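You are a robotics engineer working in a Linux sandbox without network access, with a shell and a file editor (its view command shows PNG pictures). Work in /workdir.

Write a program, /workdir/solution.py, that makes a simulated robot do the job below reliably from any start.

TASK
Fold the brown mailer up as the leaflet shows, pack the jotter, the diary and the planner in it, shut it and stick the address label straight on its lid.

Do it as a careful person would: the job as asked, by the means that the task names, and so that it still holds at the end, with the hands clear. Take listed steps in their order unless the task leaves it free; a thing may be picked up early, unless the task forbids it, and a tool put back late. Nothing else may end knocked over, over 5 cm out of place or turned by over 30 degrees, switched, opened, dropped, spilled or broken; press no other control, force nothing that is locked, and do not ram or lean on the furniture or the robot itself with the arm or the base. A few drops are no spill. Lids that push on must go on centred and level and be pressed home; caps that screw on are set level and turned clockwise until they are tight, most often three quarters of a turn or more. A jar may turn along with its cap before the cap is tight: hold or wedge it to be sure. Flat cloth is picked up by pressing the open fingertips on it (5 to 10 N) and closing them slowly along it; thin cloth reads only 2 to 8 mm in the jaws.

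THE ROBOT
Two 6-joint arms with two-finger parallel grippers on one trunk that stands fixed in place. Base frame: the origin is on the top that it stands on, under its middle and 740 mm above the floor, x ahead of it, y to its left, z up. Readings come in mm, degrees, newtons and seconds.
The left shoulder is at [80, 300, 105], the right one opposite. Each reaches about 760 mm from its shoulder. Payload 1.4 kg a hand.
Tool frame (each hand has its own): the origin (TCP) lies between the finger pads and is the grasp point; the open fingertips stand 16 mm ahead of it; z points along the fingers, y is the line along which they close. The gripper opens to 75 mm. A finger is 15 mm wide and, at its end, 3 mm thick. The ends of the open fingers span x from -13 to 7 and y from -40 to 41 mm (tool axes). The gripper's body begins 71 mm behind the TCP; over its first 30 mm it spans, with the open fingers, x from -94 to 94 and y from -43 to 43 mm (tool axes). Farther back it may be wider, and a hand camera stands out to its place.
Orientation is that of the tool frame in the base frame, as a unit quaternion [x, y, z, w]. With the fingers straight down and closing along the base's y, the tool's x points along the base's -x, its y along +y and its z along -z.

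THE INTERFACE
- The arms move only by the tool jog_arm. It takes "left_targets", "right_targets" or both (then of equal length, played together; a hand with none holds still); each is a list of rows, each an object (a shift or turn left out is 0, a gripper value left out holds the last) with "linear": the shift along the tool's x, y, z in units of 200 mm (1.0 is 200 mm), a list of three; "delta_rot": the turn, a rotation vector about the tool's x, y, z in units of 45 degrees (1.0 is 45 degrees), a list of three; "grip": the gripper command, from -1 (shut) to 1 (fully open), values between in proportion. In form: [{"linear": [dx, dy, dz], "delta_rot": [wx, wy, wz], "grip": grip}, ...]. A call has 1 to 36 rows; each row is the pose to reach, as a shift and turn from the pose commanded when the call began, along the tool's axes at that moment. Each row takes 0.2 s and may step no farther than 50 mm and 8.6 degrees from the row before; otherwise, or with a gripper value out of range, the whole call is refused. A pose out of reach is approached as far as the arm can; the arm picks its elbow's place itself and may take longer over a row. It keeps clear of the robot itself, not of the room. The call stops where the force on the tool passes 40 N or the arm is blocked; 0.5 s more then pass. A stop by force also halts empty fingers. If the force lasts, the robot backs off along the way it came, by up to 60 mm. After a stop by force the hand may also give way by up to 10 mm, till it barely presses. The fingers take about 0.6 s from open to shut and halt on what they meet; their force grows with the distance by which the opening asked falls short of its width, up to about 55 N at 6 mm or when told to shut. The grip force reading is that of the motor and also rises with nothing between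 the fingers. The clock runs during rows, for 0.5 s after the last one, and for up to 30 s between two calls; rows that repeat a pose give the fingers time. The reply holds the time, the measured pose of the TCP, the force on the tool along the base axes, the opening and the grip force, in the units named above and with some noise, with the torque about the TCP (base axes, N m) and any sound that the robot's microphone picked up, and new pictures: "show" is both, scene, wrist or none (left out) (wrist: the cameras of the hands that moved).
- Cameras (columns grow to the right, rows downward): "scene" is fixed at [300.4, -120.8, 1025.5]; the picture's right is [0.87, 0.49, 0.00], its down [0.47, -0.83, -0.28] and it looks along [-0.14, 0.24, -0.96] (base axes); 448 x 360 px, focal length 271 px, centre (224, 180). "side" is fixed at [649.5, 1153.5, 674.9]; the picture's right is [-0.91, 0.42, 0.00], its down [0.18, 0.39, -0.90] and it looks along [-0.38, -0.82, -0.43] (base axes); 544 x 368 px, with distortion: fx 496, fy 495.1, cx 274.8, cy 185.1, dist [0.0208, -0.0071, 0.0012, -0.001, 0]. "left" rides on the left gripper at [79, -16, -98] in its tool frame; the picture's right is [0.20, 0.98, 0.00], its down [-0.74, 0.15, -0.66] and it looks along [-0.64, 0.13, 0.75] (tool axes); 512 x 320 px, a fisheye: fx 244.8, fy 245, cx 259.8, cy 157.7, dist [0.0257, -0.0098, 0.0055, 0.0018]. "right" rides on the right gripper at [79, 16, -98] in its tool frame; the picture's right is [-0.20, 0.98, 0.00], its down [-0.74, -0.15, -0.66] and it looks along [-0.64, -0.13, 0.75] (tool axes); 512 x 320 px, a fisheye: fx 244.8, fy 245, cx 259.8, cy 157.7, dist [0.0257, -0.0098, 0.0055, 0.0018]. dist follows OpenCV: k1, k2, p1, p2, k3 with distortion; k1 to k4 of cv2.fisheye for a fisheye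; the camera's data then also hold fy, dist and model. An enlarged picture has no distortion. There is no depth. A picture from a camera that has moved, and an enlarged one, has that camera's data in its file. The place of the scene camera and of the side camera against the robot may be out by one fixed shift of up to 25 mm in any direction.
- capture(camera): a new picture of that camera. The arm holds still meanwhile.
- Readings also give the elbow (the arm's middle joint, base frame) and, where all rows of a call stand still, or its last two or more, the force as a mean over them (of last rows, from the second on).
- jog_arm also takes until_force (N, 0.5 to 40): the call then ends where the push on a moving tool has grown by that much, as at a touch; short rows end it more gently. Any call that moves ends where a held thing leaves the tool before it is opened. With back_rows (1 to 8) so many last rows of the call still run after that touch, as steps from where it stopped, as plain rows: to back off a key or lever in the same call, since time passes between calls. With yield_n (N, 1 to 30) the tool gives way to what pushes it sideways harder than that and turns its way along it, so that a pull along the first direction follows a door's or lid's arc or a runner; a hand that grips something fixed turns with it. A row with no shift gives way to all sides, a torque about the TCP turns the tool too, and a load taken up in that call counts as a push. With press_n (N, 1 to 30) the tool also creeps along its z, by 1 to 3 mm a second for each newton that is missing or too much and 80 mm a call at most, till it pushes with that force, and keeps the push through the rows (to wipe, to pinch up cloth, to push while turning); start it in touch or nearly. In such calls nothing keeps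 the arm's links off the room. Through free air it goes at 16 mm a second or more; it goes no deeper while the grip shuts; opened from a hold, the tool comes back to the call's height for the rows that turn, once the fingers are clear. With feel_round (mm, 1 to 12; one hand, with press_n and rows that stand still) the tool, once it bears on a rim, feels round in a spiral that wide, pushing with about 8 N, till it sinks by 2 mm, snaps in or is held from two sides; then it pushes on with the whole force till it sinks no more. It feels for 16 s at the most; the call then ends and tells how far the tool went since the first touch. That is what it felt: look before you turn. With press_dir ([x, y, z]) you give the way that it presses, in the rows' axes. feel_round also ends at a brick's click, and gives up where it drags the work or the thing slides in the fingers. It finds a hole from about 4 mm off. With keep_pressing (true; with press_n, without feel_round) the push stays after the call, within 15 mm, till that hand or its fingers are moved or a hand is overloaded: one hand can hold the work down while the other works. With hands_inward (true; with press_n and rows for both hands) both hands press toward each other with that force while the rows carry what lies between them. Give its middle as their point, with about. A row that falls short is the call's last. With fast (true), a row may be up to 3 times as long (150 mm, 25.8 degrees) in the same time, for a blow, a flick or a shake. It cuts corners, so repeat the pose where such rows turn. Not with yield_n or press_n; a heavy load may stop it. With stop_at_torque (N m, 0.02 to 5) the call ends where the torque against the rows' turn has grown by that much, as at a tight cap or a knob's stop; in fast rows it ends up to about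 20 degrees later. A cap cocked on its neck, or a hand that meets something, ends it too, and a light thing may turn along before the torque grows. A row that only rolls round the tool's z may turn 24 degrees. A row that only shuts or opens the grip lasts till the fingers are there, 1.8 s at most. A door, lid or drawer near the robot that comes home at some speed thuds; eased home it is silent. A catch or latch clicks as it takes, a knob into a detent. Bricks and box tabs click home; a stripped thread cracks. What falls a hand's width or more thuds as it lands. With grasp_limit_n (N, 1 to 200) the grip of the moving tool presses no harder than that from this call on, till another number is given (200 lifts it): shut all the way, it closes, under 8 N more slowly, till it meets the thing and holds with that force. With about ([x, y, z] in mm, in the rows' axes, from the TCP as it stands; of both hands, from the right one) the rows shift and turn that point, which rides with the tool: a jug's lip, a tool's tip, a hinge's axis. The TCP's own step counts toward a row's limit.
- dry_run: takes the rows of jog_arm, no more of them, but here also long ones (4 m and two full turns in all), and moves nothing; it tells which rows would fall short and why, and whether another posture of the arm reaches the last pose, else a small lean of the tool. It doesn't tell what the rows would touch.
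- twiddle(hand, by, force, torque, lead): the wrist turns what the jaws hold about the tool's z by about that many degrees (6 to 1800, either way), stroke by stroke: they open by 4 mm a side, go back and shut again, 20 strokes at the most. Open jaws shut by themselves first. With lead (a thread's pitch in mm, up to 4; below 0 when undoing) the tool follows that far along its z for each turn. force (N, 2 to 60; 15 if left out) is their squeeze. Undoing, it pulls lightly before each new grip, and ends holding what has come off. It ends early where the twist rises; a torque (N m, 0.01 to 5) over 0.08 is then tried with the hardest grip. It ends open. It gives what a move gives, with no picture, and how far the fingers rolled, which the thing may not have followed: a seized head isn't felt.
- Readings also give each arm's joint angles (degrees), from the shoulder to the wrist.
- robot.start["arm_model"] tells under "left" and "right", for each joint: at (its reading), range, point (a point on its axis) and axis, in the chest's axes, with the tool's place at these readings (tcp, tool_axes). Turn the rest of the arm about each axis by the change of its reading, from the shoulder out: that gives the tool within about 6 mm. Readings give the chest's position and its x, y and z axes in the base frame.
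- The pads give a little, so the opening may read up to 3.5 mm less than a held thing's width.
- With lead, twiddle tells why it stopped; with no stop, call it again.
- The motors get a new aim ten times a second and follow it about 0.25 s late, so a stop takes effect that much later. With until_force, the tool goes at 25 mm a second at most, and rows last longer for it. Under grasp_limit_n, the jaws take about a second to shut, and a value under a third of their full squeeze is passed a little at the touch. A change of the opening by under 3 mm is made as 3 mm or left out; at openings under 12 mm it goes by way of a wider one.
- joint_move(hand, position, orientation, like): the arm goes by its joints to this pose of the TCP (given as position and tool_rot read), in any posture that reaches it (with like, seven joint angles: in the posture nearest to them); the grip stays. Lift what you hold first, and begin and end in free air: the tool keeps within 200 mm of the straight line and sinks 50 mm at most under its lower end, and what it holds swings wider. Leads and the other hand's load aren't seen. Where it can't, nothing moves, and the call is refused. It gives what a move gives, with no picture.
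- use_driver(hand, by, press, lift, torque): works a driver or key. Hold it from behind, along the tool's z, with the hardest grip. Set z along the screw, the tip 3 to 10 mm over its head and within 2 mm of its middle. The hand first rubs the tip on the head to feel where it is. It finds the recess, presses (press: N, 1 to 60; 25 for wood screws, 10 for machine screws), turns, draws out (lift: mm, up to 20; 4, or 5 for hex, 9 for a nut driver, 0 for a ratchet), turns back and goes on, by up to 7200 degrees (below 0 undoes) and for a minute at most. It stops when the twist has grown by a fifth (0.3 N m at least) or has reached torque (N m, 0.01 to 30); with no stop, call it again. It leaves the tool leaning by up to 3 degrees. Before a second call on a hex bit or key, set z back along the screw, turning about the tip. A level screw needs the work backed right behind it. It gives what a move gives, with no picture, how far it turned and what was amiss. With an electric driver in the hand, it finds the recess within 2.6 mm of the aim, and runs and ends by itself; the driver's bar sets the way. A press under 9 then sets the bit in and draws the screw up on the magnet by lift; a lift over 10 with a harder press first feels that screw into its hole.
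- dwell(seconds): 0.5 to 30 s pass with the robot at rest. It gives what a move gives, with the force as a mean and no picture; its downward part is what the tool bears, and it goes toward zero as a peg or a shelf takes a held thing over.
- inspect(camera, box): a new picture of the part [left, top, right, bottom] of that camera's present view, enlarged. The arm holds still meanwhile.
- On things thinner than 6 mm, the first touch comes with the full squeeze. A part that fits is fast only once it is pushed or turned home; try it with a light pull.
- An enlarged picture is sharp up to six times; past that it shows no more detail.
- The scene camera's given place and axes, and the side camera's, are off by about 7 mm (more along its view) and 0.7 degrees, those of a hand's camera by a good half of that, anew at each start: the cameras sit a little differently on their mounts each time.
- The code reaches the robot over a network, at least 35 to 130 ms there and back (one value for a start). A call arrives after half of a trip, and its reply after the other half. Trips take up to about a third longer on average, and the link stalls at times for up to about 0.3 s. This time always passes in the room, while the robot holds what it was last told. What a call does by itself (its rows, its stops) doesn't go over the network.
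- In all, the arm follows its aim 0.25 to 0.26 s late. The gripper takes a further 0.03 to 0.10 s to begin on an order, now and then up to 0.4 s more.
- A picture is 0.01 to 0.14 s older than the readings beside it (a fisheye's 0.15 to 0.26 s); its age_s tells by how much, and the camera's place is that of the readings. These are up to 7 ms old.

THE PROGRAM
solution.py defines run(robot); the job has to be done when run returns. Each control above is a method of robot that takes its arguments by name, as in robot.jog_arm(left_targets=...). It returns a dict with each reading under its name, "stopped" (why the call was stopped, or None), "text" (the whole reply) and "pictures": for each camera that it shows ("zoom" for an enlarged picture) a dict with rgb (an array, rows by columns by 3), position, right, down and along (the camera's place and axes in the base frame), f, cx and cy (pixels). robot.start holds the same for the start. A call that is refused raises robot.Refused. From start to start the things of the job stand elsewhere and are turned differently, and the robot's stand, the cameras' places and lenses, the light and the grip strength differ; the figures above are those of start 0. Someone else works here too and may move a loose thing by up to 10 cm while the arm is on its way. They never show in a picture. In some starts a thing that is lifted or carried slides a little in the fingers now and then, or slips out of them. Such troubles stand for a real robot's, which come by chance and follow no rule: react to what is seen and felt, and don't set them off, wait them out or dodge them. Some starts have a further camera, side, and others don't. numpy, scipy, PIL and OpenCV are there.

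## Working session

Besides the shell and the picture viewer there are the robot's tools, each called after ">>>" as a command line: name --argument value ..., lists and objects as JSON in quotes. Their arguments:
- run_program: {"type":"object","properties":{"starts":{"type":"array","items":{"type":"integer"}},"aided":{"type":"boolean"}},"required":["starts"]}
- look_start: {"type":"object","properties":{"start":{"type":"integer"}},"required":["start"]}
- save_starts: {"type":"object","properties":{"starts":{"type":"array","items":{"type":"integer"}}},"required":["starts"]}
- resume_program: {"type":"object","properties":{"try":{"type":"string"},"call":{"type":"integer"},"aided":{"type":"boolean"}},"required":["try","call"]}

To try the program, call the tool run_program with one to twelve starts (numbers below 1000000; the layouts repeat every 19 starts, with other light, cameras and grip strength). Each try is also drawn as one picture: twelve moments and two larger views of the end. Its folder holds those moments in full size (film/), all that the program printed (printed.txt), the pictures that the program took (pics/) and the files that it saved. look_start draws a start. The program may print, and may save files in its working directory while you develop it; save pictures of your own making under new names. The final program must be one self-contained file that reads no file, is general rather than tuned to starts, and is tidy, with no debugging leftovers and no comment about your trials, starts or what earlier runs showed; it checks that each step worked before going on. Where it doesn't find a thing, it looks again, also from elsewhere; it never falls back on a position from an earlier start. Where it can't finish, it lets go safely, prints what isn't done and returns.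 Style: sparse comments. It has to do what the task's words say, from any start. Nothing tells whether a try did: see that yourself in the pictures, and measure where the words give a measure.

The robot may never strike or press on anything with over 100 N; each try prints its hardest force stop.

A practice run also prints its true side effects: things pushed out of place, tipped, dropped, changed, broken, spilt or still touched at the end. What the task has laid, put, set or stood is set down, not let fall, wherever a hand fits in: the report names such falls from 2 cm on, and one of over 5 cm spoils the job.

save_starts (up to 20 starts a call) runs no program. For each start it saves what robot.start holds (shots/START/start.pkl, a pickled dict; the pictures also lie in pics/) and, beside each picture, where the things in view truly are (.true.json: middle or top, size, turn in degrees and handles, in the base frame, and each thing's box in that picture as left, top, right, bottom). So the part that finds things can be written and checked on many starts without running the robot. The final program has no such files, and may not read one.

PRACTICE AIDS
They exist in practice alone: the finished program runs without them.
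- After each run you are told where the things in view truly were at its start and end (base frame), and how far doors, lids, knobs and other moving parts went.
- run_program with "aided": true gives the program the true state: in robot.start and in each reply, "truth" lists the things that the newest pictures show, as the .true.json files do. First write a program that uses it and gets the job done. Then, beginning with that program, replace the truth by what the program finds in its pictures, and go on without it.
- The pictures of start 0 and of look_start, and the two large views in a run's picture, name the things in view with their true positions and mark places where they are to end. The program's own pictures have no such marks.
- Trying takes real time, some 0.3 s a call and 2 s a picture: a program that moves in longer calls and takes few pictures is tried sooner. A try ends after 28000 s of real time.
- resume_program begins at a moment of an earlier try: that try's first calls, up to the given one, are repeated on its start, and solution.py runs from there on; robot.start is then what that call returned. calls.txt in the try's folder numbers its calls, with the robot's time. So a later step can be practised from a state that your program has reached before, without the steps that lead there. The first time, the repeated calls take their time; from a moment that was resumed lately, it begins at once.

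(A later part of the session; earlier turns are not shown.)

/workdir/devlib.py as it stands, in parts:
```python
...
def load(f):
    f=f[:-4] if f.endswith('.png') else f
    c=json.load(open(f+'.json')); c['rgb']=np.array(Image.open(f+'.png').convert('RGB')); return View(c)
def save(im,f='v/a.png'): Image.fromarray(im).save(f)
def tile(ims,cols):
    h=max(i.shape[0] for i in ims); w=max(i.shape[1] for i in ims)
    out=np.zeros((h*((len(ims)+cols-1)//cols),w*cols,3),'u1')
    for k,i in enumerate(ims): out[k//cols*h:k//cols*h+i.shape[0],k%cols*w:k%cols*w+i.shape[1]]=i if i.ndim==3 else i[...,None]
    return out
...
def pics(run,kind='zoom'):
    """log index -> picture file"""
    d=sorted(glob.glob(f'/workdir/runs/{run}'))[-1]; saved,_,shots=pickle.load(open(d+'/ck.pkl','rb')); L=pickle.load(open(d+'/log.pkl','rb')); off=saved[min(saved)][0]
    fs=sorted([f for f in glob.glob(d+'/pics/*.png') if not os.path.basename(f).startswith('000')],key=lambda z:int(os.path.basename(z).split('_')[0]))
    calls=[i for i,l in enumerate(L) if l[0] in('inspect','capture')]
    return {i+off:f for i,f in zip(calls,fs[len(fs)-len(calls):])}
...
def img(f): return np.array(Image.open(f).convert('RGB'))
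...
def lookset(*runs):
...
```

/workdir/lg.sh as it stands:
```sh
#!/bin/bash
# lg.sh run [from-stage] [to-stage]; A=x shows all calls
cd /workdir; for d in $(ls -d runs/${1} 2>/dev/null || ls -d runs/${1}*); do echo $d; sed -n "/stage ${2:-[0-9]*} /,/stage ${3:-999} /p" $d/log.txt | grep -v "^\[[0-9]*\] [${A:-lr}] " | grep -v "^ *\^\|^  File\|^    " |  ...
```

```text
truly, at the start (base frame, mm): brown mailer middle [234.0, 171.0, 2.0], turned 86.0 degrees; jotter middle [255.0, -159.0, 8.0], turned 106.0 degrees; brown mailer inside top [230.0, 171.0, 3.0], turned 86.0 degrees; diary middle [142.0, -140.0, 8.0], turned 112.0 degrees; planner middle [30.0, -107.0, 8.0], turned 93.0 degrees; address label middle [65.0, 536.0, 75.0], turned 104.0 degrees; brown mailer right front ear middle [332.0, 286.0, 2.0], turned to -0.0 degrees (shut 90.0, open 0.0); brown mailer front wall middle [325.0, 165.0, 2.0], turned to 0.0 degrees (shut 90.0, open 0.0); brown mailer right outer wall middle [242.0, 302.0, 2.0], turned to -0.0 degrees (shut 90.0, open 0.0); brown mailer right wall top middle [245.0, 338.0, 2.0], turned to 0.0 degrees (shut 90.0, open 0.0); brown mailer right inner wall middle [247.0, 373.0, 2.0], turned to 0.0 degrees (shut 90.0, open 0.0); spare roller middle [208.0, -300.0, 17.0], turned 90.0 degrees; brown mailer right back ear middle [152.0, 298.0, 2.0], turned to 0.0 degrees (shut 90.0, open 0.0); rubber roller middle [148.0, -450.0, 145.0], turned 90.0 degrees; worn roller middle [148.0, -450.0, 99.0], turned 90.0 degrees; brown mailer left front ear middle [316.0, 44.0, 2.0], turned to -0.0 degrees (shut 90.0, open 0.0)
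truly, at the end (base frame, mm): brown mailer middle [257.0, 137.0, 2.0], turned 128.0 degrees; jotter middle [258.0, 143.0, 11.0], turned 41.0 degrees; brown mailer inside top [253.0, 135.0, 3.0], turned 128.0 degrees; diary middle [255.0, 144.0, 26.0], turned 38.0 degrees; planner middle [255.0, 141.0, 42.0], turned 37.0 degrees; address label middle [258.0, 137.0, 66.0], turned -51.0 degrees; spare roller middle [208.0, -300.0, 17.0], turned 90.0 degrees; brown mailer left wall top middle [315.0, 62.0, 67.0], turned to 80.3 degrees (shut 90.0, open 0.0); steel collar middle [148.0, -450.0, 167.0], turned 90.0 degrees; rubber roller middle [148.0, -450.0, 145.0], turned 90.0 degrees; brown mailer left outer wall middle [317.0, 59.0, 34.0], turned to 89.7 degrees (shut 90.0, open 0.0); brown mailer left back ear middle [289.0, 43.0, 32.0], turned to 89.5 degrees (shut 90.0, open 0.0); worn roller middle [148.0, -450.0, 99.0], turned 90.0 degrees; brown mailer left inner wall middle [312.0, 65.0, 36.0], turned to 99.0 degrees (shut 90.0, open 0.0); brown mailer left front ear middle [341.0, 82.0, 33.0], turned to 89.5 degrees (shut 90.0, open 0.0); brown mailer left lid wing middle [306.0, 72.0, 41.0], turned to 103.0 degrees (shut 90.0, open 0.0)
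truly, parts that move: brown mailer right front ear turns from 90 (shut) to 0 (open) degrees: -0 at the start, -35.3 to 162 on the way, 89.5 at the end; brown mailer front wall turns from 90 (shut) to 0 (open) degrees: 0 at the start, 0 to 150 on the way, 89.3 at the end; brown mailer right outer wall turns from 90 (shut) to 0 (open) degrees: -0 at the start, -0 to 90.5 on the way, 89.6 at the end; brown mailer right wall top turns from 90 (shut) to 0 (open) degrees: 0 at the start, 0 to 81.5 on the way, 81.5 at the end; brown mailer right inner wall turns from 90 (shut) to 0 (open) degrees: 0 at the start, 0 to 110.8 on the way, 97.8 at the end; brown mailer right back ear turns from 90 (shut) to 0 (open) degrees: 0 at the start, -14.2 to 160.9 on the way, 89.5 at the end; brown mailer left front ear turns from 90 (shut) to 0 (open) degrees: -0 at the start, -35.3 to 165.2 on the way, 89.5 at the end; brown mailer left inner wall turns from 90 (shut) to 0 (open) degrees: 0 at the start, 0 to 111.4 on the way, 99 at the end

start 22: the program ran to its end; ended at 1482 s after 547 calls; force stops 0; side effects: none; picture: runs/080_start22/film.png
truly, at the start (base frame, mm): brown mailer middle [256.0, 107.0, 2.0], turned 91.0 degrees; jotter middle [296.0, -214.0, 8.0], turned 100.0 degrees; brown mailer inside top [252.0, 107.0, 3.0], turned 91.0 degrees; diary middle [177.0, -162.0, 8.0], turned 73.0 degrees; planner middle [56.0, -124.0, 8.0], turned 72.0 degrees; address label middle [224.0, 481.0, 75.0], turned 107.0 degrees; brown mailer right front ear middle [344.0, 229.0, 2.0], turned to -0.0 degrees (shut 90.0, open 0.0); spare roller middle [258.0, -350.0, 17.0], turned 90.0 degrees; brown mailer right inner wall middle [253.0, 309.0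, 2.0], turned to 0.0 degrees (shut 90.0, open 0.0); brown mailer right wall top middle [254.0, 274.0, 2.0], turned to 0.0 degrees (shut 90.0, open 0.0); brown mailer right outer wall middle [254.0, 238.0, 2.0], turned to -0.0 degrees (shut 90.0, open 0.0); brown mailer front wall middle [347.0, 108.0, 2.0], turned to 0.0 degrees (shut 90.0, open 0.0); brown mailer right back ear middle [164.0, 226.0, 2.0], turned to 0.0 degrees (shut 90.0, open 0.0); brown mailer left inner wall middle [259.0, -95.0, 2.0], turned to 0.0 degrees (shut 90.0, open 0.0); nylon spacer middle [198.0, -500.0, 122.0], turned 90.0 degrees; rubber roller middle [198.0, -500.0, 145.0], turned 90.0 degrees
truly, at the end (base frame, mm): brown mailer middle [229.0, 93.0, 2.0], turned 150.0 degrees; jotter middle [230.0, 98.0, 11.0], turned 63.0 degrees; brown mailer inside top [227.0, 90.0, 3.0], turned 150.0 degrees; diary middle [231.0, 95.0, 26.0], turned 62.0 degrees; planner middle [229.0, 92.0, 42.0], turned -119.0 degrees; address label middle [224.0, 481.0, 75.0], turned 107.0 degrees; brown mailer left wall top middle [311.0, 46.0, 67.0], turned to 81.8 degrees (shut 90.0, open 0.0); brown mailer front wall middle [259.0, 145.0, 34.0], turned to 89.4 degrees (shut 90.0, open 0.0); brown mailer lid middle [229.0, 93.0, 64.0], turned to 91.1 degrees (shut 90.0, open 0.0); brown mailer left front ear middle [328.0, 74.0, 33.0], turned to 89.5 degrees (shut 90.0, open 0.0); brown mailer left lid wing middle [299.0, 52.0, 41.0], turned to 103.0 degrees (shut 90.0, open 0.0); brown mailer left inner wall middle [308.0, 47.0, 36.0], turned to 97.5 degrees (shut 90.0, open 0.0); brown mailer left outer wall middle [314.0, 44.0, 34.0], turned to 89.6 degrees (shut 90.0, open 0.0); brown mailer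 left back ear middle [295.0, 18.0, 32.0], turned to 89.5 degrees (shut 90.0, open 0.0); brown mailer right wall top middle [147.0, 141.0, 67.0], turned to 80.9 degrees (shut 90.0, open 0.0); brown mailer right front ear middle [164.0, 170.0, 33.0], turned to 89.5 degrees (shut 90.0, open 0.0)
truly, parts that move: brown mailer right front ear turns from 90 (shut) to 0 (open) degrees: -0 at the start, -33.3 to 163.2 on the way, 89.5 at the end; brown mailer right inner wall turns from 90 (shut) to 0 (open) degrees: 0 at the start, -0.1 to 103.1 on the way, 98.4 at the end; brown mailer right wall top turns from 90 (shut) to 0 (open) degrees: 0 at the start, -0.1 to 80.9 on the way, 80.9 at the end; brown mailer right outer wall turns from 90 (shut) to 0 (open) degrees: -0 at the start, -0 to 90.6 on the way, 89.6 at the end; brown mailer front wall turns from 90 (shut) to 0 (open) degrees: 0 at the start, 0 to 149.6 on the way, 89.4 at the end; brown mailer right back ear turns from 90 (shut) to 0 (open) degrees: 0 at the start, -15.1 to 162.3 on the way, 89.5 at the end; brown mailer left inner wall turns from 90 (shut) to 0 (open) degrees: 0 at the start, 0 to 106.5 on the way, 97.5 at the end; brown mailer back wall turns from 90 (shut) to 0 (open) degrees: -0 at the start, -1.1 to 148.6 on the way, 91 at the end
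EXC

start 25: the program ran to its end; ended at 1498 s after 565 calls; force stops 0; side effects: none; picture: runs/080_start25/film.png
truly, at the start (base frame, mm): brown mailer middle [216.0, 123.0, 2.0], turned 119.0 degrees; jotter middle [300.0, -150.0, 8.0], turned 106.0 degrees; brown mailer inside top [212.0, 121.0, 3.0], turned 119.0 degrees; diary middle [176.0, -170.0, 8.0], turned 88.0 degrees; planner middle [64.0, -151.0, 8.0], turned 82.0 degrees; address label middle [332.0, 460.0, 75.0], turned 85.0 degrees; spare roller middle [258.0, -350.0, 17.0], turned 90.0 degrees; brown mailer front wall middle [295.0, 168.0, 2.0], turned to 0.0 degrees (shut 90.0, open 0.0); brown mailer right front ear middle [235.0, 273.0, 2.0], turned to -0.0 degrees (shut 90.0, open 0.0); label feeder middle [289.0, 464.0, 38.0], turned 85.0 degrees; brown mailer left front ear middle [354.0, 62.0, 2.0], turned to -0.0 degrees (shut 90.0, open 0.0); brown mailer right outer wall middle [151.0, 237.0, 2.0], turned to -0.0 degrees (shut 90.0, open 0.0); brown mailer left inner wall middle [315.0, -53.0, 2.0], turned to 0.0 degrees (shut 90.0, open 0.0); brown mailer right wall top middle [134.0, 269.0, 2.0], turned to 0.0 degrees (shut 90.0, open 0.0); rubber roller middle [198.0, -500.0, 53.0], turned 90.0 degrees; brown mailer right inner wall middle [116.0, 299.0, 2.0], turned to 0.0 degrees (shut 90.0, open 0.0)
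truly, at the end (base frame, mm): brown mailer middle [242.0, 90.0, 2.0], turned 149.0 degrees; jotter middle [248.0, 92.0, 11.0], turned 68.0 degrees; brown mailer inside top [240.0, 87.0, 3.0], turned 149.0 degrees; diary middle [249.0, 95.0, 26.0], turned -118.0 degrees; planner middle [239.0, 99.0, 42.0], turned 60.0 degrees; address label middle [241.0, 88.0, 66.0], turned -30.0 degrees; label feeder middle [289.0, 465.0, 38.0], turned 85.0 degrees; spare roller middle [258.0, -350.0, 17.0], turned 90.0 degrees; brown mailer left back ear middle [308.0, 14.0, 32.0], turned to 89.5 degrees (shut 90.0, open 0.0); brown mailer left wall top middle [324.0, 42.0, 67.0], turned to 82.9 degrees (shut 90.0, open 0.0); brown mailer left outer wall middle [327.0, 40.0, 34.0], turned to 89.6 degrees (shut 90.0, open 0.0); brown mailer left inner wall middle [321.0, 44.0, 35.0], turned to 96.4 degrees (shut 90.0, open 0.0); brown mailer left lid wing middle [312.0, 48.0, 41.0], turned to 102.9 degrees (shut 90.0, open 0.0); brown mailer left front ear middle [341.0, 70.0, 33.0], turned to 89.5 degrees (shut 90.0, open 0.0)
truly, parts that move: brown mailer front wall turns from 90 (shut) to 0 (open) degrees: 0 at the start, 0 to 148.9 on the way, 89.3 at the end; brown mailer right front ear turns from 90 (shut) to 0 (open) degrees: -0 at the start, -30.4 to 165.9 on the way, 89.5 at the end; brown mailer left front ear turns from 90 (shut) to 0 (open) degrees: -0 at the start, -30.4 to 161.2 on the way, 89.5 at the end; brown mailer right outer wall turns from 90 (shut) to 0 (open) degrees: -0 at the start, -0 to 90.6 on the way, 89.6 at the end; brown mailer left inner wall turns from 90 (shut) to 0 (open) degrees: 0 at the start, -0.1 to 111.5 on the way, 96.4 at the end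; brown mailer right wall top turns from 90 (shut) to 0 (open) degrees: 0 at the start, -0.1 to 80.7 on the way, 80.6 at the end; brown mailer right inner wall turns from 90 (shut) to 0 (open) degrees: 0 at the start, 0 to 112 on the way, 98.7 at the end; brown mailer left wall top turns from 90 (shut) to 0 (open) degrees: 0 at the start, -0.1 to 83.2 on the way, 82.9 at the end

start 29: the program ran to its end; ended at 878 s after 351 calls; force stops 0; side effects: order front is still touched; picture: runs/080_start29/film.png
truly, at the start (base frame, mm): brown mailer middle [219.0, 213.0, 2.0], turned 93.0 degrees; jotter middle [268.0, -135.0, 8.0], turned 68.0 degrees; brown mailer inside top [215.0, 213.0, 3.0], turned 93.0 degrees; diary middle [149.0, -94.0, 8.0], turned 77.0 degrees; planner middle [39.0, -91.0, 8.0], turned 91.0 degrees; address label middle [281.0, 514.0, 75.0], turned 90.0 degrees; brown mailer right front ear middle [302.0, 339.0, 2.0], turned to -0.0 degrees (shut 90.0, open 0.0); brown mailer front wall middle [310.0, 218.0, 2.0], turned to 0.0 degrees (shut 90.0, open 0.0); spare roller middle [208.0, -300.0, 17.0], turned 90.0 degrees; brown mailer right outer wall middle [211.0, 344.0, 2.0], turned to -0.0 degrees (shut 90.0, open 0.0); brown mailer right wall top middle [209.0, 380.0, 2.0], turned to 0.0 degrees (shut 90.0, open 0.0); brown mailer left front ear middle [316.0, 97.0, 2.0], turned to -0.0 degrees (shut 90.0, open 0.0); brown mailer right inner wall middle [207.0, 415.0, 2.0], turned to 0.0 degrees (shut 90.0, open 0.0); label feeder middle [238.0, 514.0, 38.0], turned 90.0 degrees; worn roller middle [148.0, -450.0, 99.0], turned 90.0 degrees; rubber roller middle [148.0, -450.0, 53.0], turned 90.0 degrees
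truly, at the end (base frame, mm): brown mailer middle [263.0, 144.0, 2.0], turned 56.0 degrees; jotter middle [304.0, -229.0, 8.0], turned -180.0 degrees; brown mailer inside top [260.0, 147.0, 3.0], turned 56.0 degrees; diary middle [304.0, -327.0, 8.0], turned 1.0 degrees; planner middle [305.0, -421.0, 8.0], turned 180.0 degrees; address label middle [281.0, 514.0, 75.0], turned 90.0 degrees; brown mailer left front ear middle [235.0, 48.0, 32.0], turned to 89.7 degrees (shut 90.0, open 0.0); brown mailer left outer wall middle [189.0, 37.0, 9.0], turned to 13.9 degrees (shut 90.0, open 0.0); brown mailer right front ear middle [384.0, 208.0, 33.0], turned to -12.3 degrees (shut 90.0, open 0.0); brown mailer left back ear middle [162.0, 78.0, 36.0], turned to 48.7 degrees (shut 90.0, open 0.0); brown mailer left wall top middle [170.0, 9.0, 18.0], turned to 5.3 degrees (shut 90.0, open 0.0); brown mailer front wall middle [311.0, 112.0, 34.0], turned to 91.8 degrees (shut 90.0, open 0.0); brown mailer right outer wall middle [337.0, 252.0, 2.0], turned to 0.6 degrees (shut 90.0, open 0.0); brown mailer left inner wall middle [151.0, -19.0, 30.0], turned to 0.6 degrees (shut 90.0, open 0.0); brown mailer right wall top middle [357.0, 282.0, 2.0], turned to 0.7 degrees (shut 90.0, open 0.0); brown mailer back wall middle [209.0, 181.0, 34.0], turned to 78.9 degrees (shut 90.0, open 0.0)
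truly, parts that move: brown mailer right front ear turns from 90 (shut) to 0 (open) degrees: -0 at the start, -27.8 to 0.1 on the way, -12.3 at the end; brown mailer front wall turns from 90 (shut) to 0 (open) degrees: 0 at the start, 0 to 148.3 on the way, 91.8 at the end; brown mailer right outer wall turns from 90 (shut) to 0 (open) degrees: -0 at the start, -0.1 to 6.7 on the way, 0.6 at the end; brown mailer right wall top turns from 90 (shut) to 0 (open) degrees: 0 at the start, 0 to 3.2 on the way, 0.7 at the end; brown mailer left front ear turns from 90 (shut) to 0 (open) degrees: -0 at the start, -27.8 to 170.9 on the way, 89.7 at the end; brown mailer right inner wall turns from 90 (shut) to 0 (open) degrees: 0 at the start, 0 to 2.8 on the way, 0.8 at the end; brown mailer left inner wall turns from 90 (shut) to 0 (open) degrees: 0 at the start, -0.3 to 9 on the way, 0.6 at the end; brown mailer left wall top turns from 90 (shut) to 0 (open) degrees: 0 at the start, -1 to 10.7 on the way, 5.3 at the end
EXC

start 30: the program ran to its end; ended at 1360 s after 510 calls; force stops 1, the hardest at 40 N; side effects: none; picture: runs/080_start30/film.png
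truly, at the start (base frame, mm): brown mailer middle [262.0, 120.0, 2.0], turned 89.0 degrees; jotter middle [304.0, -189.0, 8.0], turned 109.0 degrees; brown mailer inside top [258.0, 120.0, 3.0], turned 89.0 degrees; diary middle [186.0, -187.0, 8.0], turned 75.0 degrees; planner middle [99.0, -70.0, 8.0], turned 92.0 degrees; address label middle [305.0, 462.0, 75.0], turned 79.0 degrees; brown mailer right front ear middle [354.0, 240.0, 2.0], turned to -0.0 degrees (shut 90.0, open 0.0); brown mailer right wall top middle [265.0, 287.0, 2.0], turned to 0.0 degrees (shut 90.0, open 0.0); brown mailer right inner wall middle [266.0, 322.0, 2.0], turned to 0.0 degrees (shut 90.0, open 0.0); brown mailer right outer wall middle [264.0, 251.0, 2.0], turned to -0.0 degrees (shut 90.0, open 0.0); spare roller middle [258.0, -350.0, 17.0], turned 90.0 degrees; brown mailer front wall middle [353.0, 118.0, 2.0], turned to 0.0 degrees (shut 90.0, open 0.0); label feeder middle [263.0, 470.0, 38.0], turned 79.0 degrees; brown mailer right back ear middle [174.0, 243.0, 2.0], turned to 0.0 degrees (shut 90.0, open 0.0); nylon spacer middle [198.0, -500.0, 122.0], turned 90.0 degrees; rubber roller middle [198.0, -500.0, 145.0], turned 90.0 degrees
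truly, at the end (base frame, mm): brown mailer middle [248.0, 98.0, 2.0], turned 150.0 degrees; jotter middle [253.0, 100.0, 11.0], turned 66.0 degrees; brown mailer inside top [246.0, 94.0, 3.0], turned 150.0 degrees; diary middle [252.0, 105.0, 26.0], turned -118.0 degrees; planner middle [248.0, 103.0, 42.0], turned 61.0 degrees; address label middle [246.0, 100.0, 66.0], turned -29.0 degrees; label feeder middle [263.0, 470.0, 38.0], turned 79.0 degrees; spare roller middle [258.0, -350.0, 17.0], turned 90.0 degrees; spindle nut middle [198.0, -500.0, 191.0], turned 90.0 degrees; bronze bush middle [198.0, -500.0, 178.0], turned 90.0 degrees; steel collar middle [198.0, -500.0, 167.0], turned 90.0 degrees; rubber roller middle [198.0, -500.0, 145.0], turned 90.0 degrees; nylon spacer middle [198.0, -500.0, 122.0], turned 90.0 degrees; brown mailer left back ear middle [314.0, 22.0, 32.0], turned to 89.5 degrees (shut 90.0, open 0.0); brown mailer left wall top middle [330.0, 50.0, 67.0], turned to 81.4 degrees (shut 90.0, open 0.0); worn roller middle [198.0, -500.0, 99.0], turned 90.0 degrees
truly, parts that move: brown mailer right front ear turns from 90 (shut) to 0 (open) degrees: -0 at the start, -31.5 to 164.9 on the way, 89.5 at the end; brown mailer right wall top turns from 90 (shut) to 0 (open) degrees: 0 at the start, 0 to 81.8 on the way, 81.8 at the end; brown mailer right inner wall turns from 90 (shut) to 0 (open) degrees: 0 at the start, 0 to 109.9 on the way, 97.5 at the end; brown mailer right outer wall turns from 90 (shut) to 0 (open) degrees: -0 at the start, -0.1 to 90.6 on the way, 89.6 at the end; brown mailer front wall turns from 90 (shut) to 0 (open) degrees: 0 at the start, 0 to 149.2 on the way, 89.3 at the end; brown mailer right back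 ear turns from 90 (shut) to 0 (open) degrees: 0 at the start, -14.4 to 161.5 on the way, 89.5 at the end; brown mailer left inner wall turns from 90 (shut) to 0 (open) degrees: 0 at the start, 0 to 107.3 on the way, 97.9 at the end; brown mailer back wall turns from 90 (shut) to 0 (open) degrees: -0 at the start, -0.5 to 148.4 on the way, 91.1 at the end

start 33: the program ran to its end; ended at 1391 s after 512 calls; force stops 0; side effects: none; picture: runs/080_start33/film.png
truly, at the start (base frame, mm): brown mailer middle [283.0, 122.0, 2.0], turned 88.0 degrees; jotter middle [299.0, -169.0, 8.0], turned 81.0 degrees; brown mailer inside top [279.0, 122.0, 3.0], turned 88.0 degrees; diary middle [191.0, -157.0, 8.0], turned 87.0 degrees; planner middle [39.0, -104.0, 8.0], turned 64.0 degrees; address label middle [192.0, 459.0, 75.0], turned 118.0 degrees; brown mailer right front ear middle [378.0, 239.0, 2.0], turned to -0.0 degrees (shut 90.0, open 0.0); brown mailer right wall top middle [289.0, 288.0, 2.0], turned to 0.0 degrees (shut 90.0, open 0.0); brown mailer right inner wall middle [291.0, 324.0, 2.0], turned to 0.0 degrees (shut 90.0, open 0.0); brown mailer right outer wall middle [288.0, 252.0, 2.0], turned to -0.0 degrees (shut 90.0, open 0.0); spare roller middle [258.0, -350.0, 17.0], turned 90.0 degrees; brown mailer front wall middle [374.0, 118.0, 2.0], turned to 0.0 degrees (shut 90.0, open 0.0); brown mailer right back ear middle [197.0, 246.0, 2.0], turned to 0.0 degrees (shut 90.0, open 0.0); brown mailer left inner wall middle [274.0, -80.0, 2.0], turned to 0.0 degrees (shut 90.0, open 0.0); rubber roller middle [198.0, -500.0, 145.0], turned 90.0 degrees; worn roller middle [198.0, -500.0, 99.0], turned 90.0 degrees
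truly, at the end (base frame, mm): brown mailer middle [225.0, 92.0, 2.0], turned 153.0 degrees; jotter middle [226.0, 98.0, 11.0], turned 63.0 degrees; brown mailer inside top [223.0, 89.0, 3.0], turned 153.0 degrees; diary middle [229.0, 97.0, 26.0], turned 63.0 degrees; address label middle [228.0, 95.0, 66.0], turned -28.0 degrees; spare roller middle [258.0, -350.0, 17.0], turned 90.0 degrees; label feeder middle [154.0, 439.0, 38.0], turned 118.0 degrees; spindle nut middle [198.0, -500.0, 191.0], turned 90.0 degrees; rubber roller middle [198.0, -500.0, 145.0], turned 90.0 degrees; worn roller middle [198.0, -500.0, 99.0], turned 90.0 degrees; brown mailer left back ear middle [295.0, 20.0, 32.0], turned to 89.5 degrees (shut 90.0, open 0.0); brown mailer left wall top middle [309.0, 49.0, 67.0], turned to 81.3 degrees (shut 90.0, open 0.0); rubber roller middle [198.0, -500.0, 53.0], turned 90.0 degrees; brown mailer left outer wall middle [312.0, 47.0, 34.0], turned to 89.6 degrees (shut 90.0, open 0.0); brown mailer left inner wall middle [306.0, 51.0, 36.0], turned to 98.0 degrees (shut 90.0, open 0.0); brown mailer left lid wing middle [297.0, 55.0, 41.0], turned to 103.0 degrees (shut 90.0, open 0.0)
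truly, parts that move: brown mailer right front ear turns from 90 (shut) to 0 (open) degrees: -0 at the start, -29.5 to 164 on the way, 89.5 at the end; brown mailer right wall top turns from 90 (shut) to 0 (open) degrees: 0 at the start, 0 to 83 on the way, 82.9 at the end; brown mailer right inner wall turns from 90 (shut) to 0 (open) degrees: 0 at the start, 0 to 112.2 on the way, 96.4 at the end; brown mailer right outer wall turns from 90 (shut) to 0 (open) degrees: -0 at the start, -0 to 90.5 on the way, 89.6 at the end; brown mailer front wall turns from 90 (shut) to 0 (open) degrees: 0 at the start, 0 to 148.7 on the way, 89.3 at the end; brown mailer right back ear turns from 90 (shut) to 0 (open) degrees: 0 at the start, -14 to 158.6 on the way, 89.5 at the end; brown mailer left inner wall turns from 90 (shut) to 0 (open) degrees: 0 at the start, 0 to 109.3 on the way, 98 at the end; brown mailer left wall top turns from 90 (shut) to 0 (open) degrees: 0 at the start, -0.1 to 81.9 on the way, 81.3 at the end
```

```bash
cd /workdir; cat > tr.sh <<'E'
#!/bin/bash
# tr.sh RUN: troubles, with their stage
cd /workdir; for d in runs/${1}*; do awk -v d=${d#runs/} '/#### stage/{s=$4" "$5} /TROUBLE|Error|!.*stopped/ && !/held thing/{gsub(/ +/," "); print d, s, substr($0,1,'${W:-190}')}' $d/log.txt; done
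E
chmod +x tr.sh; ./tr.sh 080
```

```text
080_start19 28 pick_label [436] # TROUBLE out of reach for the left arm
080_start19 28 pick_label [445] # TROUBLE out of reach for the left arm
080_start19 28 pick_label [452] # TROUBLE out of reach for the left arm
080_start22 28 pick_label [476] # TROUBLE the label is not to be found under the hand
080_start22 28 pick_label [512] # TROUBLE the label is not to be found under the hand
080_start22 28 pick_label [547] # TROUBLE the label is not to be found under the hand
080_start26 23 fold_wing[1] [406] # TROUBLE a wing of the lid does not fold
080_start26 29 lay_label [513] # TROUBLE the left arm: row 10 (row 10: the arm would meet the robot's body; short by 5.0 mm and 0.0 degrees)
080_start26 29 lay_label [539] # TROUBLE the left arm: row 11 (row 11: the arm would meet the robot's body; short by 6.0 mm and 0.0 degrees)
080_start26 29 lay_label [565] # TROUBLE the left arm: row 10 (row 10: the arm would meet the robot's body; short by 5.0 mm and 0.0 degrees)
080_start29 10 right_back[-1] [197] # TROUBLE the right arm: row 1 (row 1: the arm would meet the robot's body; short by 16.0 mm and 0.0 degrees)
080_start29 11 roll_side[-1] [255] # TROUBLE the tabs of a side wall do not click home
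080_start29 11 roll_side[-1] [303] # TROUBLE the tabs of a side wall do not click home
080_start29 11 roll_side[-1] [351] # TROUBLE the tabs of a side wall do not click home
080_start30 11 roll_side[-1] [200] ! 555.7 [220, 72, 45] e [-1, 3, 8] 1 F [3, 4, 5] o 8.6 {'stopped': 'stopped in row 1 (left hand): the force on the tool passed its limit at 40 N (the readings'}
080_start31 28 pick_label [419] # TROUBLE out of reach for the left arm
080_start31 28 pick_label [427] # TROUBLE out of reach for the left arm
080_start31 28 pick_label [434] # TROUBLE out of reach for the left arm
```

```bash
cd /workdir && A=x W=200 N=70 ./lg.sh 080_start29 7 11
```

```text
runs/080_start29
[167] stage 7 fold_ear[-1, 'back'] 21:02:08
[168] look (274,144,0) 6 f=86 fe-=-10 b=85 l=-3 | m5 err (0,-0,-0) -1 b=13 l=-18
[169] r 455.1 [499, -268, 192] e [-1, 2, 2] 0 F [-2, 0, 0] o 0.0 
[170] r 463.7 [207, -49, 77] e [5, 0, 0] 1 F [2, 1, 0] o 0.0 
[171] r 464.7 [202, -49, 76] e [0, 0, -2] 0 F [3, 0, 1] o 0.0 
[172] r 466.2 [194, -7, 55] e [-11, -1, 3] 3 F [-3, -11, 8] o 0.0 
[173] r 470.8 [203, 28, 58] e [-26, -45, 6] 16 F [-2, -14, 7] o 0.0 
[175] r 495.0 [260, 2, 45] e [-2, 1, 1] 1 F [2, 0, 0] o 0.0 
[176] r 496.6 [274, -57, 81] e [0, -1, -2] 0 F [0, 0, -2] o 0.0 
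[176] stage 8 fold_ear[-1, 'front'] 21:02:52
[177] look (289,158,2) 6 t-1,0 f=90 b=88 l=-5 be-=15 o-=-2 w-=3 | m7 err (0,-0,-2) -0 t1,-0 
[178] r 500.5 [394, -7, 84] e [-1, 1, 2] 0 F [-2, -2, 0] o 0.0 
[179] r 501.5 [395, -8, 82] e [0, 0, 1] 0 F [-1, 0, 0] o 0.0 
[180] r 503.0 [389, 26, 47] e [0, 0, 1] 0 F [0, 0, 2] o 0.0 
[181] r 507.6 [335, 90, 43] e [-2, -4, -4] 1 F [-2, -3, 0] o 0.0 
[183] r 530.3 [335, 22, 48] e [1, -1, 0] 1 F [-1, 0, 0] o 0.0 
[184] r 531.9 [335, -28, 94] e [1, 0, -2] 0 F [1, 1, -1] o 0.0 
[184] stage 9 raise_flap[-1] 21:03:26
[185] l 534.2 [328, 246, 74] e [2, 6, -2] 2 F [0, 0, 0] o 2.0 
[186] r 539.5 [297, -136, 69] e [-1, -1, 1] 0 F [4, -1, -2] o 0.0 
[187] r 542.1 [291, -67, 44] e [-1, -1, 1] 0 F [2, 0, 0] o 0.0 
[188] l 544.0 [328, 227, 47] e [1, -2, 1] 1 F [2, 1, 3] o 2.0 
[189] r 550.2 [281, 43, 115] e [-1, -1, 0] 0 F [-1, -2, 1] o 0.0 
[190] r 552.2 [293, -92, 88] e [0, -1, 0] 0 F [0, 0, -2] o 0.0 
[191] look (273,143,10) 6 t-4,2 f=88 b=63 be-=60 o-=42 o+=4 t-=6 | m19 err (-47,-2,-11) 21 t4,-3 o-=9 b=22
[191] stage 10 right_back[-1] 21:03:50
[192] l 554.9 [405, 198, 48] e [-1, 1, 1] 1 F [0, 1, 1] o 2.0 
[193] look (321,137,10) -16 t-5,2 f=87 fe-=103 b=64 o-=41 t-=6 o+=2 | m6 err (1,4,-10) -0 t5,-2 
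[194] r 563.6 [127, 21, 145] e [0, -2, 0] 1 F [1, 0, 1] o 0.0 
[195] r 564.3 [126, 21, 145] e [-1, -1, 0] 1 F [1, -1, -2] o 0.0 
[196] ! 565.5 [137, 35, 133] e [-98, 10, -9] 0 F [0, 0, 0] o 0.0 {'right ': "row 3 (row 3: MEET the robot's body; short by 6.0 mm and 0.0 degrees)"}
[197] ! 566.2 [137, 35, 133] e [-98, 9, -9] 0 F [0, 0, 1] o 0.0 {'right ': "row 1 (row 1: MEET the robot's body; short by 16.0 mm and 0.0 degrees)"}
[197] TROUBLE the right arm: row 1 (row 1: MEET the robot's body; short by 16.0 mm and 0.0 degrees)
[198] r 567.2 [137, 35, 133] e [0, 0, 0] 0 F [0, 0, 0] o 19.9 
[199] r 568.4 [119, 11, 158] e [0, 1, 0] 0 F [2, 0, -1] o 19.9 
[200] r 575.9 [499, -272, 191] e [-1, -2, 1] 0 F [-4, -1, -1] o 19.9 
[201] look (321,136,9) -16 t-4,2 f=88 fe-=103 b=64 l=-4 o+=3 | m11 err (1,4,-9) -0 t4,-2 
[202] l 578.4 [334, 229, 47] e [3, 1, 0] 1 F [2, 0, 2] o 2.0 
[203] look (277,142,8) 4 t-4,1 f=88 fe-=103 b=64 l=-4 o+=4 | m6 err (-0,5,-8) -1 t5,-1 
[204] r 579.9 [499, -272, 190] e [-1, -2, 0] 0 F [0, 1, 0] o 0.0 
[205] r 587.6 [130, -30, 144] e [0, -1, 0] 0 F [0, 2, 2] o 0.0 
[206] r 591.8 [229, 7, 140] e [-2, -2, -2] 1 F [-2, -2, -1] o 0.0 
[207] r 593.8 [168, -27, 164] e [-1, -1, 0] 0 F [-1, 2, -1] o 0.0 
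[208] r 599.2 [501, -267, 192] e [1, 3, 2] 0 F [-3, 0, -2] o 0.0 
[209] r 600.2 [500, -270, 190] e [0, 0, 0] 0 F [0, 1, 0] o 0.0 
[210] l 603.1 [362, 185, 47] e [0, 2, 1] 1 F [-1, 0, 1] o 2.0 
[211] l 604.1 [363, 185, 47] e [1, 1, 1] 1 F [0, 0, 0] o 30.0 
[212] look (264,153,0) -34 f=86 fe-=103 b=84 l=-3 | m9 err (1,-0,-0) -0 
[213] l 605.5 [358, 184, 46] e [2, 0, 0] 0 F [4, 0, 0] o 30.0 
[214] l 606.5 [356, 184, 46] e [0, 0, 0] 0 F [3, -1, -1] o 30.0 
[215] l 607.4 [356, 184, 47] e [-1, 0, 0] 0 F [0, 0, 0] o 2.3 
[216] l 608.2 [356, 184, 46] e [0, 0, 2] 0 F [1, 0, 4] o 2.3 
[216] stage 11 roll_side[-1] 21:04:44
```

```bash
cd /workdir && A=x W=200 N=48 ./lg.sh 080_start26 23 24; A=x W=200 N=28 ./lg.sh 080_start26 29 30
```

```text
runs/080_start26
[353] stage 23 fold_wing[1] 21:09:12
[354] r 949.7 [514, -206, 190] e [14, 64, 0] 27 F [-5, -1, -3] o 30.1 
[355] r 952.1 [499, -273, 191] e [-1, -3, 1] 0 F [-3, 0, -2] o 30.1 
[356] r 953.1 [500, -271, 190] e [0, -1, 0] 0 F [0, 0, 0] o 30.1 
[357] l 954.0 [256, 239, 44] e [2, 0, 0] 0 F [0, 0, 1] o 21.1 
[358] l 955.4 [262, 251, 96] e [1, -1, -2] 0 F [0, -1, -2] o 21.1 
[359] look (273,145,0) 153 f=89 b=91 l=-3 tk=78 | m4 err (-0,1,-0) -0 
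[360] l 956.7 [262, 251, 96] e [1, -1, -1] 0 F [1, -1, -1] o 29.1 
[361] l 965.6 [198, 191, 143] e [-21, 19, 42] 29 F [1, 1, 1] o 29.1 
[362] l 968.0 [217, 171, 102] e [-1, 0, 1] 0 F [1, 0, 1] o 29.1 
[363] in place 8.19 8.06 0.2
[364] l 970.0 [218, 171, 47] e [-1, -1, 1] 0 F [-2, 1, -1] o 29.1 
[365] l 970.9 [219, 171, 47] e [-1, 0, 1] 0 F [1, -2, 0] o 2.1 
[366] l 972.9 [237, 182, 47] e [0, 0, 1] 1 F [-1, 1, 0] o 2.1 
[367] l 973.7 [237, 182, 47] e [0, 0, 2] 1 F [-1, 1, 7] o 2.1 
[368] look (280,142,0) 136 f=89 b=90 | m7 err (-0,1,-0) -0 
[369] r 975.1 [500, -270, 189] e [0, 0, -1] 0 F [2, -1, 0] o 67.1 
[370] r 982.5 [280, -69, 124] e [3, 1, 0] 1 F [3, 0, 0] o 67.1 
[371] r 983.5 [277, -70, 124] e [0, 0, 1] 0 F [2, 0, -1] o 67.1 
[372] r 985.0 [277, -25, 121] e [-2, 0, 1] 0 F [-2, -1, 1] o 67.1 
[373] r 989.4 [240, 38, 123] e [-1, 0, 0] 0 F [0, -1, 1] o 61.0 
[374] r 995.0 [271, 48, 123] e [-2, 0, 1] 0 F [0, -2, 0] o 5.0 
[375] r 995.9 [272, 47, 122] e [0, -1, 1] 0 F [-2, -4, 0] o 2.1 
[377] r 1000.4 [249, 36, 123] e [0, 0, 1] 1 F [-1, 1, -2] o 60.3 
[378] r 1001.9 [246, -22, 127] e [-1, 1, 1] 1 F [1, 2, -2] o 60.2 
[379] r 1010.1 [501, -269, 190] e [1, 1, 0] 0 F [-3, 0, -2] o 60.2 
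[380] r 1010.8 [500, -270, 190] e [0, 0, 0] 0 F [-1, 1, 0] o 60.2 
[381] look (283,144,0) 138 f=89 b=91 | m9 err (-0,1,-0) -0 
[382] r 1012.3 [500, -271, 190] e [0, -1, 0] 0 F [-2, 1, -2] o 67.2 
[383] r 1019.4 [283, -66, 127] e [-1, 1, -1] 0 F [0, 1, -2] o 67.2 
[384] r 1021.0 [283, -21, 123] e [-1, 1, 0] 0 F [-2, -1, 0] o 67.2 
[385] r 1025.4 [244, 42, 121] e [2, 0, -1] 1 F [-1, -2, 1] o 61.3 
[386] ! 1030.9 [276, 50, 119] e [0, -1, -3] 1 F [0, -1, 1] o 5.1 {'stopped': 'stopped in row 24 (right hand): the held thing left the tool; the commanded pose is now th'}
[387] r 1031.7 [276, 51, 119] e [0, -1, -2] 1 F [0, -1, 1] o 5.0 
[388] r 1032.5 [276, 50, 119] e [0, -1, -2] 1 F [0, 0, 1] o 2.1 
[390] r 1036.5 [253, 40, 123] e [0, 1, 1] 0 F [-1, -1, -1] o 59.4 
[391] r 1038.1 [253, -18, 129] e [1, 2, 1] 0 F [2, 2, -1] o 59.4 
[392] r 1045.8 [500, -272, 188] e [0, -2, -2] 0 F [-2, 0, -1] o 59.4 
[393] r 1046.8 [500, -270, 190] e [0, 0, 0] 0 F [-3, -1, -2] o 59.4 
[394] look (286,146,0) 139 f=89 b=91 | m9 err (0,1,-0) -0 
[395] r 1048.1 [500, -270, 190] e [0, 0, 0] 0 F [0, 0, 0] o 67.4 
[396] r 1054.7 [289, -62, 131] e [-1, 0, 0] 0 F [2, -2, 0] o 67.4 
[397] r 1056.3 [287, -18, 124] e [-2, 0, -1] 0 F [-2, -1, 0] o 67.4 
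[398] r 1060.7 [250, 41, 122] e [0, 0, 1] 1 F [-1, -3, 0] o 61.4 
[399] ! 1066.1 [278, 54, 122] e [-1, -1, 0] 1 F [0, 0, 0] o 4.6 {'stopped': 'stopped in row 23 (right hand): the held thing left the tool; the commanded pose is now th'}
[400] r 1067.1 [279, 55, 121] e [-1, 0, 0] 0 F [-2, -4, 2] o 4.7 
[401] r 1068.0 [279, 54, 121] e [0, -1, 0] 0 F [-2, -2, 0] o 2.1 
[403] r 1072.0 [257, 42, 122] e [1, 0, 1] 0 F [-1, 0, -2] o 59.4 
runs/080_start26
[499] stage 29 lay_label 21:14:43
[500] look (270,140,0) 34 f=89 b=91 l=91 w+=103 | m4 err (-0,-0,-0) -0 
[501] l 1367.3 [257, 178, 134] e [31, 35, 19] 19 F [-1, -2, 1] o 0.1 
[502] l 1369.3 [227, 144, 116] e [1, 1, 1] 0 F [0, -1, 0] o 0.1 
[503] in place 21.91 21.95 0.1
[504] l 1370.4 [226, 143, 115] e [0, 0, -1] 0 F [0, 0, 0] o 0.1 
[505] held label 0.74 (-1,-3,0) 1
[506] l 1371.3 [227, 142, 109] e [0, 0, 0] 0 F [-2, -1, 2] o 0.1 
[507] l 1373.4 [228, 140, 81] e [1, -2, 2] 1 F [-3, -2, 4] o 0.1 
[508] r 1374.6 [500, -271, 189] e [0, -1, -1] 1 F [-3, 0, -2] o 0.0 
[509] r 1379.2 [294, 108, 113] e [1, 0, 0] 0 F [-2, -1, 0] o 0.0 
[510] r 1381.2 [289, 127, 82] e [0, 0, 2] 0 F [5, 5, 6] o 0.0 
[511] r 1382.9 [287, 128, 81] e [-1, 0, 2] 0 F [2, 0, 6] o 0.0 
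[512] l 1384.3 [229, 140, 84] e [1, -2, 2] 1 F [0, -2, -1] o 12.1 
[513] ! 1386.8 [206, 152, 85] e [5, -4, 2] 1 F [2, 0, 0] o 12.1 {'left a': "row 10 (row 10: MEET the robot's body; short by 5.0 mm and 0.0 degrees)"}
[513] TROUBLE the left arm: row 10 (row 10: MEET the robot's body; short by 5.0 mm and 0.0 degrees)
[514] l 1387.8 [208, 150, 91] e [2, -2, 6] 2 F [1, -2, 5] o 31.6 
[515] ! 1388.5 [208, 150, 91] e [34, -18, -12] 2 F [-1, -2, 5] o 31.6 {'left a': "row 1 (row 1: MEET the robot's body; short by 14.0 mm and 1.0 degrees)"}
[516] l 1400.0 [434, 341, 241] e [-36, -199, 51] 43 F [-3, 0, -3] o 32.1 
[517] l 1403.8 [476, 534, 185] e [6, -6, -5] 3 F [0, -1, 0] o 32.1 
[518] l 1404.7 [470, 540, 189] e [0, 0, -1] 0 F [-5, -3, -4] o 32.1 
[519] r 1405.7 [280, 132, 84] e [-8, 5, 4] 2 F [0, -1, 10] o 19.6 
[520] r 1406.8 [293, 112, 107] e [-1, 4, -7] 1 F [4, 4, 0] o 20.0 
[521] r 1411.4 [500, -272, 193] e [0, -2, 3] 0 F [-2, 1, -3] o 20.0 
[522] r 1412.4 [499, -270, 190] e [-1, 0, 0] 0 F [3, 0, 2] o 20.0 
[523] look (271,141,1) 34 | m9 err (-0,0,-1) -0 
[524] look (271,141,1) 34 | m4 err (-0,0,-1) -0 
[525] l 1420.6 [268, 149, 140] e [42, 6, 25] 19 F [1, 1, -2] o 32.1 
```

```bash
cd /workdir && cat > t_x.py <<'E'
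from devlib import *
import collections
S=collections.defaultdict(list)
for s in lookset('079','080'):
    if s['run']=='080_start29' and s['n']>175: continue
    for k in ('back','lid','front','tuck'):
        if k in s['names'] and s['stage'][:4] not in('pack','turn','lay_','pres','surv'): S[s['stage'],s['free'],k].append((s['folds'][k],s['got'][1].get(k,0)-s['folds'][k]))
for (st,fr,k),v in S.items():
    v=np.array(v)
    if k in('back','lid','tuck') and (k in fr or k=='lid') and len(v)>2 and abs(v[:,0]).max()>1.5: print(st,fr,k,len(v),'true',np.percentile(v[:,0],[0,10,50,90,100]).round(),'err',np.percentile(v[:,1],[0,10,50,90,100]).round())
E
python3 t_x.py; grep -h "label close\|# label " runs/080_start22/log.txt | head -5;  grep -h "label close" runs/08*/log.txt | cut -c1-60 | sort | uniq | head -30
```

```text
fold_ear[-1, 'back'] ('back', 'lid') back 24 true [83. 83. 84. 85. 87.] err [-5.  0.  2.  3. 13.]
fold_ear[-1, 'back'] ('back', 'lid') lid 24 true [-13. -10.  -6.  -0.   1.] err [-18.  -4.  -3.  -0.   7.]
fold_ear[-1, 'front'] ('back', 'lid') back 23 true [67. 69. 69. 70. 70.] err [-4.  0.  1.  2.  3.]
fold_ear[-1, 'front'] ('back', 'lid') lid 23 true [-13. -10.  -6.  -0.   1.] err [-4. -3. -2. -0.  6.]
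right_back[-1] ('back', 'lid') back 23 true [69. 69. 70. 75. 77.] err [-5.  0.  1.  2.  2.]
right_back[-1] ('front', 'outer-', 'outer+') lid 23 true [-9. -6. -4.  1.  1.] err [-4. -3. -3. -2. -2.]
roll_side[-1] ('back', 'lid') back 23 true [82. 84. 85. 86. 87.] err [1. 1. 2. 2. 3.]
roll_side[-1] ('back', 'lid') lid 23 true [-9. -7. -4.  1.  1.] err [-5. -3. -3. -1. -1.]
roll_side[-1] ('lid',) lid 22 true [-9. -7. -4.  1.  1.] err [-4. -2. -1. -1.  1.]
fold_ear[1, 'back'] ('back', 'lid') back 22 true [88. 88. 88. 88. 88.] err [-6. -4.  1.  2.  2.]
fold_ear[1, 'back'] ('back', 'lid') lid 22 true [-10.  -7.  -4.   1.   1.] err [-7. -3. -1.  6.  9.]
fold_ear[1, 'front'] ('back', 'lid') back 22 true [89. 89. 89. 90. 90.] err [-6. -4.  1.  2.  2.]
fold_ear[1, 'front'] ('back', 'lid') lid 22 true [-9. -7. -4.  0.  1.] err [-3. -2. -1.  9. 13.]
right_back[1] ('back', 'lid') back 22 true [89. 89. 89. 90. 90.] err [-6. -4.  1.  2.  6.]
right_back[1] ('back', 'lid') lid 22 true [-10.  -7.  -5.   1.   1.] err [-7. -3. -0.  7. 14.]
right_back[1] ('front', 'outer-', 'outer+') lid 22 true [-9. -7. -4.  1.  1.] err [-6. -2. -0.  9. 17.]
roll_side[1] ('back', 'lid') back 22 true [91. 91. 91. 91. 91.] err [-9. -4.  1.  2.  9.]
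roll_side[1] ('back', 'lid') lid 22 true [-9. -7. -4.  1.  1.] err [-18.  -3.  -1.   7.   9.]
roll_side[1] ('lid',) lid 21 true [-9. -7. -5. -1. -1.] err [-1. -1.  1.  3.  4.]
fold_tuck () lid 20 true [-13. -10.  -7.  -2.  -1.] err [-3. -2. -0.  0.  1.]
fold_tuck ('lid',) lid 20 true [-13. -10.  -7.  -1.  -1.] err [-2. -1. -0.  0.  1.]
fold_wing[1] ('lid', 'tuck') lid 9 true [-7. -5. -2.  1.  2.] err [0. 1. 2. 2. 2.]
fold_wing[1] ('lid', 'tuck') tuck 9 true [76. 76. 77. 78. 78.] err [-16.  -8.  -1.   3.   3.]
shut () lid 5 true [-5. -3.  0.  6.  9.] err [ 0.  0.  0. 50. 82.]
fold_wing[1] () lid 12 true [-5. -4. -3. -0.  0.] err [-2. -1.  2.  3.  4.]
[441] # label 0.8437085 (-1,0,0) 0 t0,0
[453] # label close 0.54414654 (7,13,0) 11 t0,0
[458] # label 0.8446069 (-1,0,0) 0 t0,0
[460] # label close 0.49536228 (12,12,0) 5 t0,0
[464] # label 0.8448825 (-1,0,0) 0 t0,0
[437] # label close 0.5871115 (8,1,0) 6 t0,0
[437] # label close 0.5929179 (12,5,0) 6 t0,0
[440] # label close 0.7372651 (-9,-1,0) 0 t0,0
[441] # label close 0.48631144 (8,8,0) 4 t0,0
[453] # label close 0.54414654 (7,13,0) 11 t0,0
[460] # label close 0.49536228 (12,12,0) 5 t0,0
[460] # label close 0.62748575 (8,4,0) 1 t0,0
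[466] # label close 0.5586777 (7,13,0) 9 t0,0
[468] # label close 0.5514016 (-2,10,0) -1 t0,0
[472] # label close 0.48820353 (12,13,0) 7 t0,0
[486] # label close 0.5045681 (12,12,0) 7 t0,0
[487] # label close 0.4591775 (-13,13,0) -6 t0,0
[491] # label close 0.7438617 (8,1,0) 2 t0,0
[493] # label close 0.47732162 (12,13,0) 6 t0,0
[494] # label close 0.538712 (-8,10,0) -2 t0,0
[500] # label close 0.4917202 (12,12,0) 4 t0,0
[507] # label close 0.50633764 (12,13,0) 7 t0,0
[524] # label close 0.50552034 (12,12,0) 7 t0,0
[531] # label close 0.4872632 (12,13,0) 6 t0,0
[537] # label close 0.4999652 (12,12,0) 7 t0,0
[543] # label close 0.49420023 (12,12,0) 6 t0,0
```

```bash
cd /workdir && A=x W=200 N=100 ./lg.sh 080_start26 23 24 | tail -18; cat > t_x.py <<'E'
from devlib import *
for s in lookset('080_start26'):
    if 'wing' in s['stage'] or 'tuck' in s['stage']: print(s['n'],s['stage'],{k:round(s['got'][1].get(k,0)) for k in ('lid','tuck','back')},{k:round(s['folds'][k]) for k in s['names'] if k in('lid','wing+','wing-','tuck')})
L=pickle.load(open('runs/080_start26/log.pkl','rb'))
for i in range(366,425):
    a={t['name'][13:]:round(t['now']) for t in L[i][2].get('truth',[]) if 'now' in t and ('lid' in t['name'] or 'tuck' in t['name'])}
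    if a and L[i][0]!='inspect': print(i,list(a.values()) ,end='; ')
P=pics('080_start26'); ks=[k for k in P if 366<k<425]; print(ks)
save(tile([img(P[k]) for k in ks],4))
E
python3 t_x.py
```

```text
[415] l 1090.0 [244, 186, 101] e [3, 1, 1] 5 F [-1, 1, 0] o 29.1 
[416] l 1090.7 [241, 185, 102] e [1, 0, 1] 0 F [2, -1, 0] o 29.1 
[417] in place 8.35 8.36 0.1
[418] l 1092.7 [240, 186, 49] e [0, 1, 2] 0 F [0, 0, 2] o 29.1 
[419] l 1093.6 [240, 185, 48] e [0, 0, 1] 0 F [1, 0, 2] o 2.1 
[420] l 1095.0 [238, 183, 48] e [1, 1, 2] 0 F [2, 0, 1] o 2.1 
[421] l 1096.0 [237, 182, 48] e [0, 1, 1] 0 F [-1, 2, 4] o 2.1 
[422] l 1096.7 [237, 182, 47] e [0, 1, 3] 0 F [3, 4, 15] o 2.1 
[423] look (281,143,0) 136 f=89 b=91 | m8 err (-0,1,-0) -0 
[424] r 1098.2 [501, -271, 189] e [1, -1, -1] 0 F [0, 0, 1] o 67.0 
[425] r 1105.5 [276, -68, 125] e [0, 1, 1] 0 F [2, 0, -1] o 67.0 
[426] r 1107.1 [279, -24, 122] e [0, 0, 1] 0 F [-3, -2, 1] o 67.0 
[427] r 1111.5 [239, 39, 122] e [-2, -1, 0] 1 F [-2, -4, 1] o 64.0 
[428] r 1117.0 [271, 50, 122] e [-2, 0, 0] 1 F [-3, -4, 0] o 5.6 
[429] r 1117.8 [271, 50, 122] e [-1, 0, 0] 1 F [-3, -5, 0] o 5.4 
[431] r 1146.3 [249, 38, 124] e [0, 0, 2] 0 F [-2, 0, 0] o 60.3 
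[432] r 1147.7 [248, -22, 128] e [1, 0, 2] 0 F [3, 2, -1] o 60.3 
[432] stage 24 fold_wing[-1] 21:12:22
336 fold_tuck {'lid': -9, 'tuck': 0, 'back': 90} {'wing+': 1, 'lid': -9}
345 fold_tuck {'lid': -9, 'tuck': 0, 'back': 90} {'wing-': 1, 'lid': -8}
360 fold_wing[1] {'lid': -1, 'tuck': 75, 'back': 90} {'wing-': 1, 'lid': -3, 'tuck': 78}
369 fold_wing[1] {'lid': -2, 'tuck': 74, 'back': 90} {}
382 fold_wing[1] {'lid': 1, 'tuck': 74, 'back': 90} {}
395 fold_wing[1] {'lid': 3, 'tuck': 74, 'back': 90} {}
412 fold_wing[1] {'lid': 5, 'tuck': 73, 'back': 90} {}
415 fold_wing[1] {'lid': 0, 'tuck': 73, 'back': 90} {'lid': -3, 'tuck': 78}
424 fold_wing[1] {'lid': -1, 'tuck': 73, 'back': 90} {}
439 fold_wing[-1] {'lid': -1, 'tuck': 72, 'back': 90} {}
370 [1]; 371 [1]; 372 [1]; 373 [11, 1]; 374 [4, -1, 86]; 375 [3, -2, 87]; 376 [3, -2, 87]; 377 [8, -2]; 378 [8]; 383 [8]; 384 [8]; 385 [10, 3]; 386 [6, 1, 84]; 387 [6, 1, 84]; 388 [3, 1, 84]; 389 [3, 1, 84]; 390 [8, 0]; 391 [8]; 396 [8]; 397 [8]; 398 [10, 2]; 399 [4, 3, 82]; 400 [5, 3, 82]; 401 [3, 3, 82]; 402 [3, 3, 82]; 403 [8, 2]; 404 [8]; 413 [-3, 78]; 415 [-3, 78]; 416 [-3, 78]; [368, 381, 394, 411, 414, 417, 423]
```

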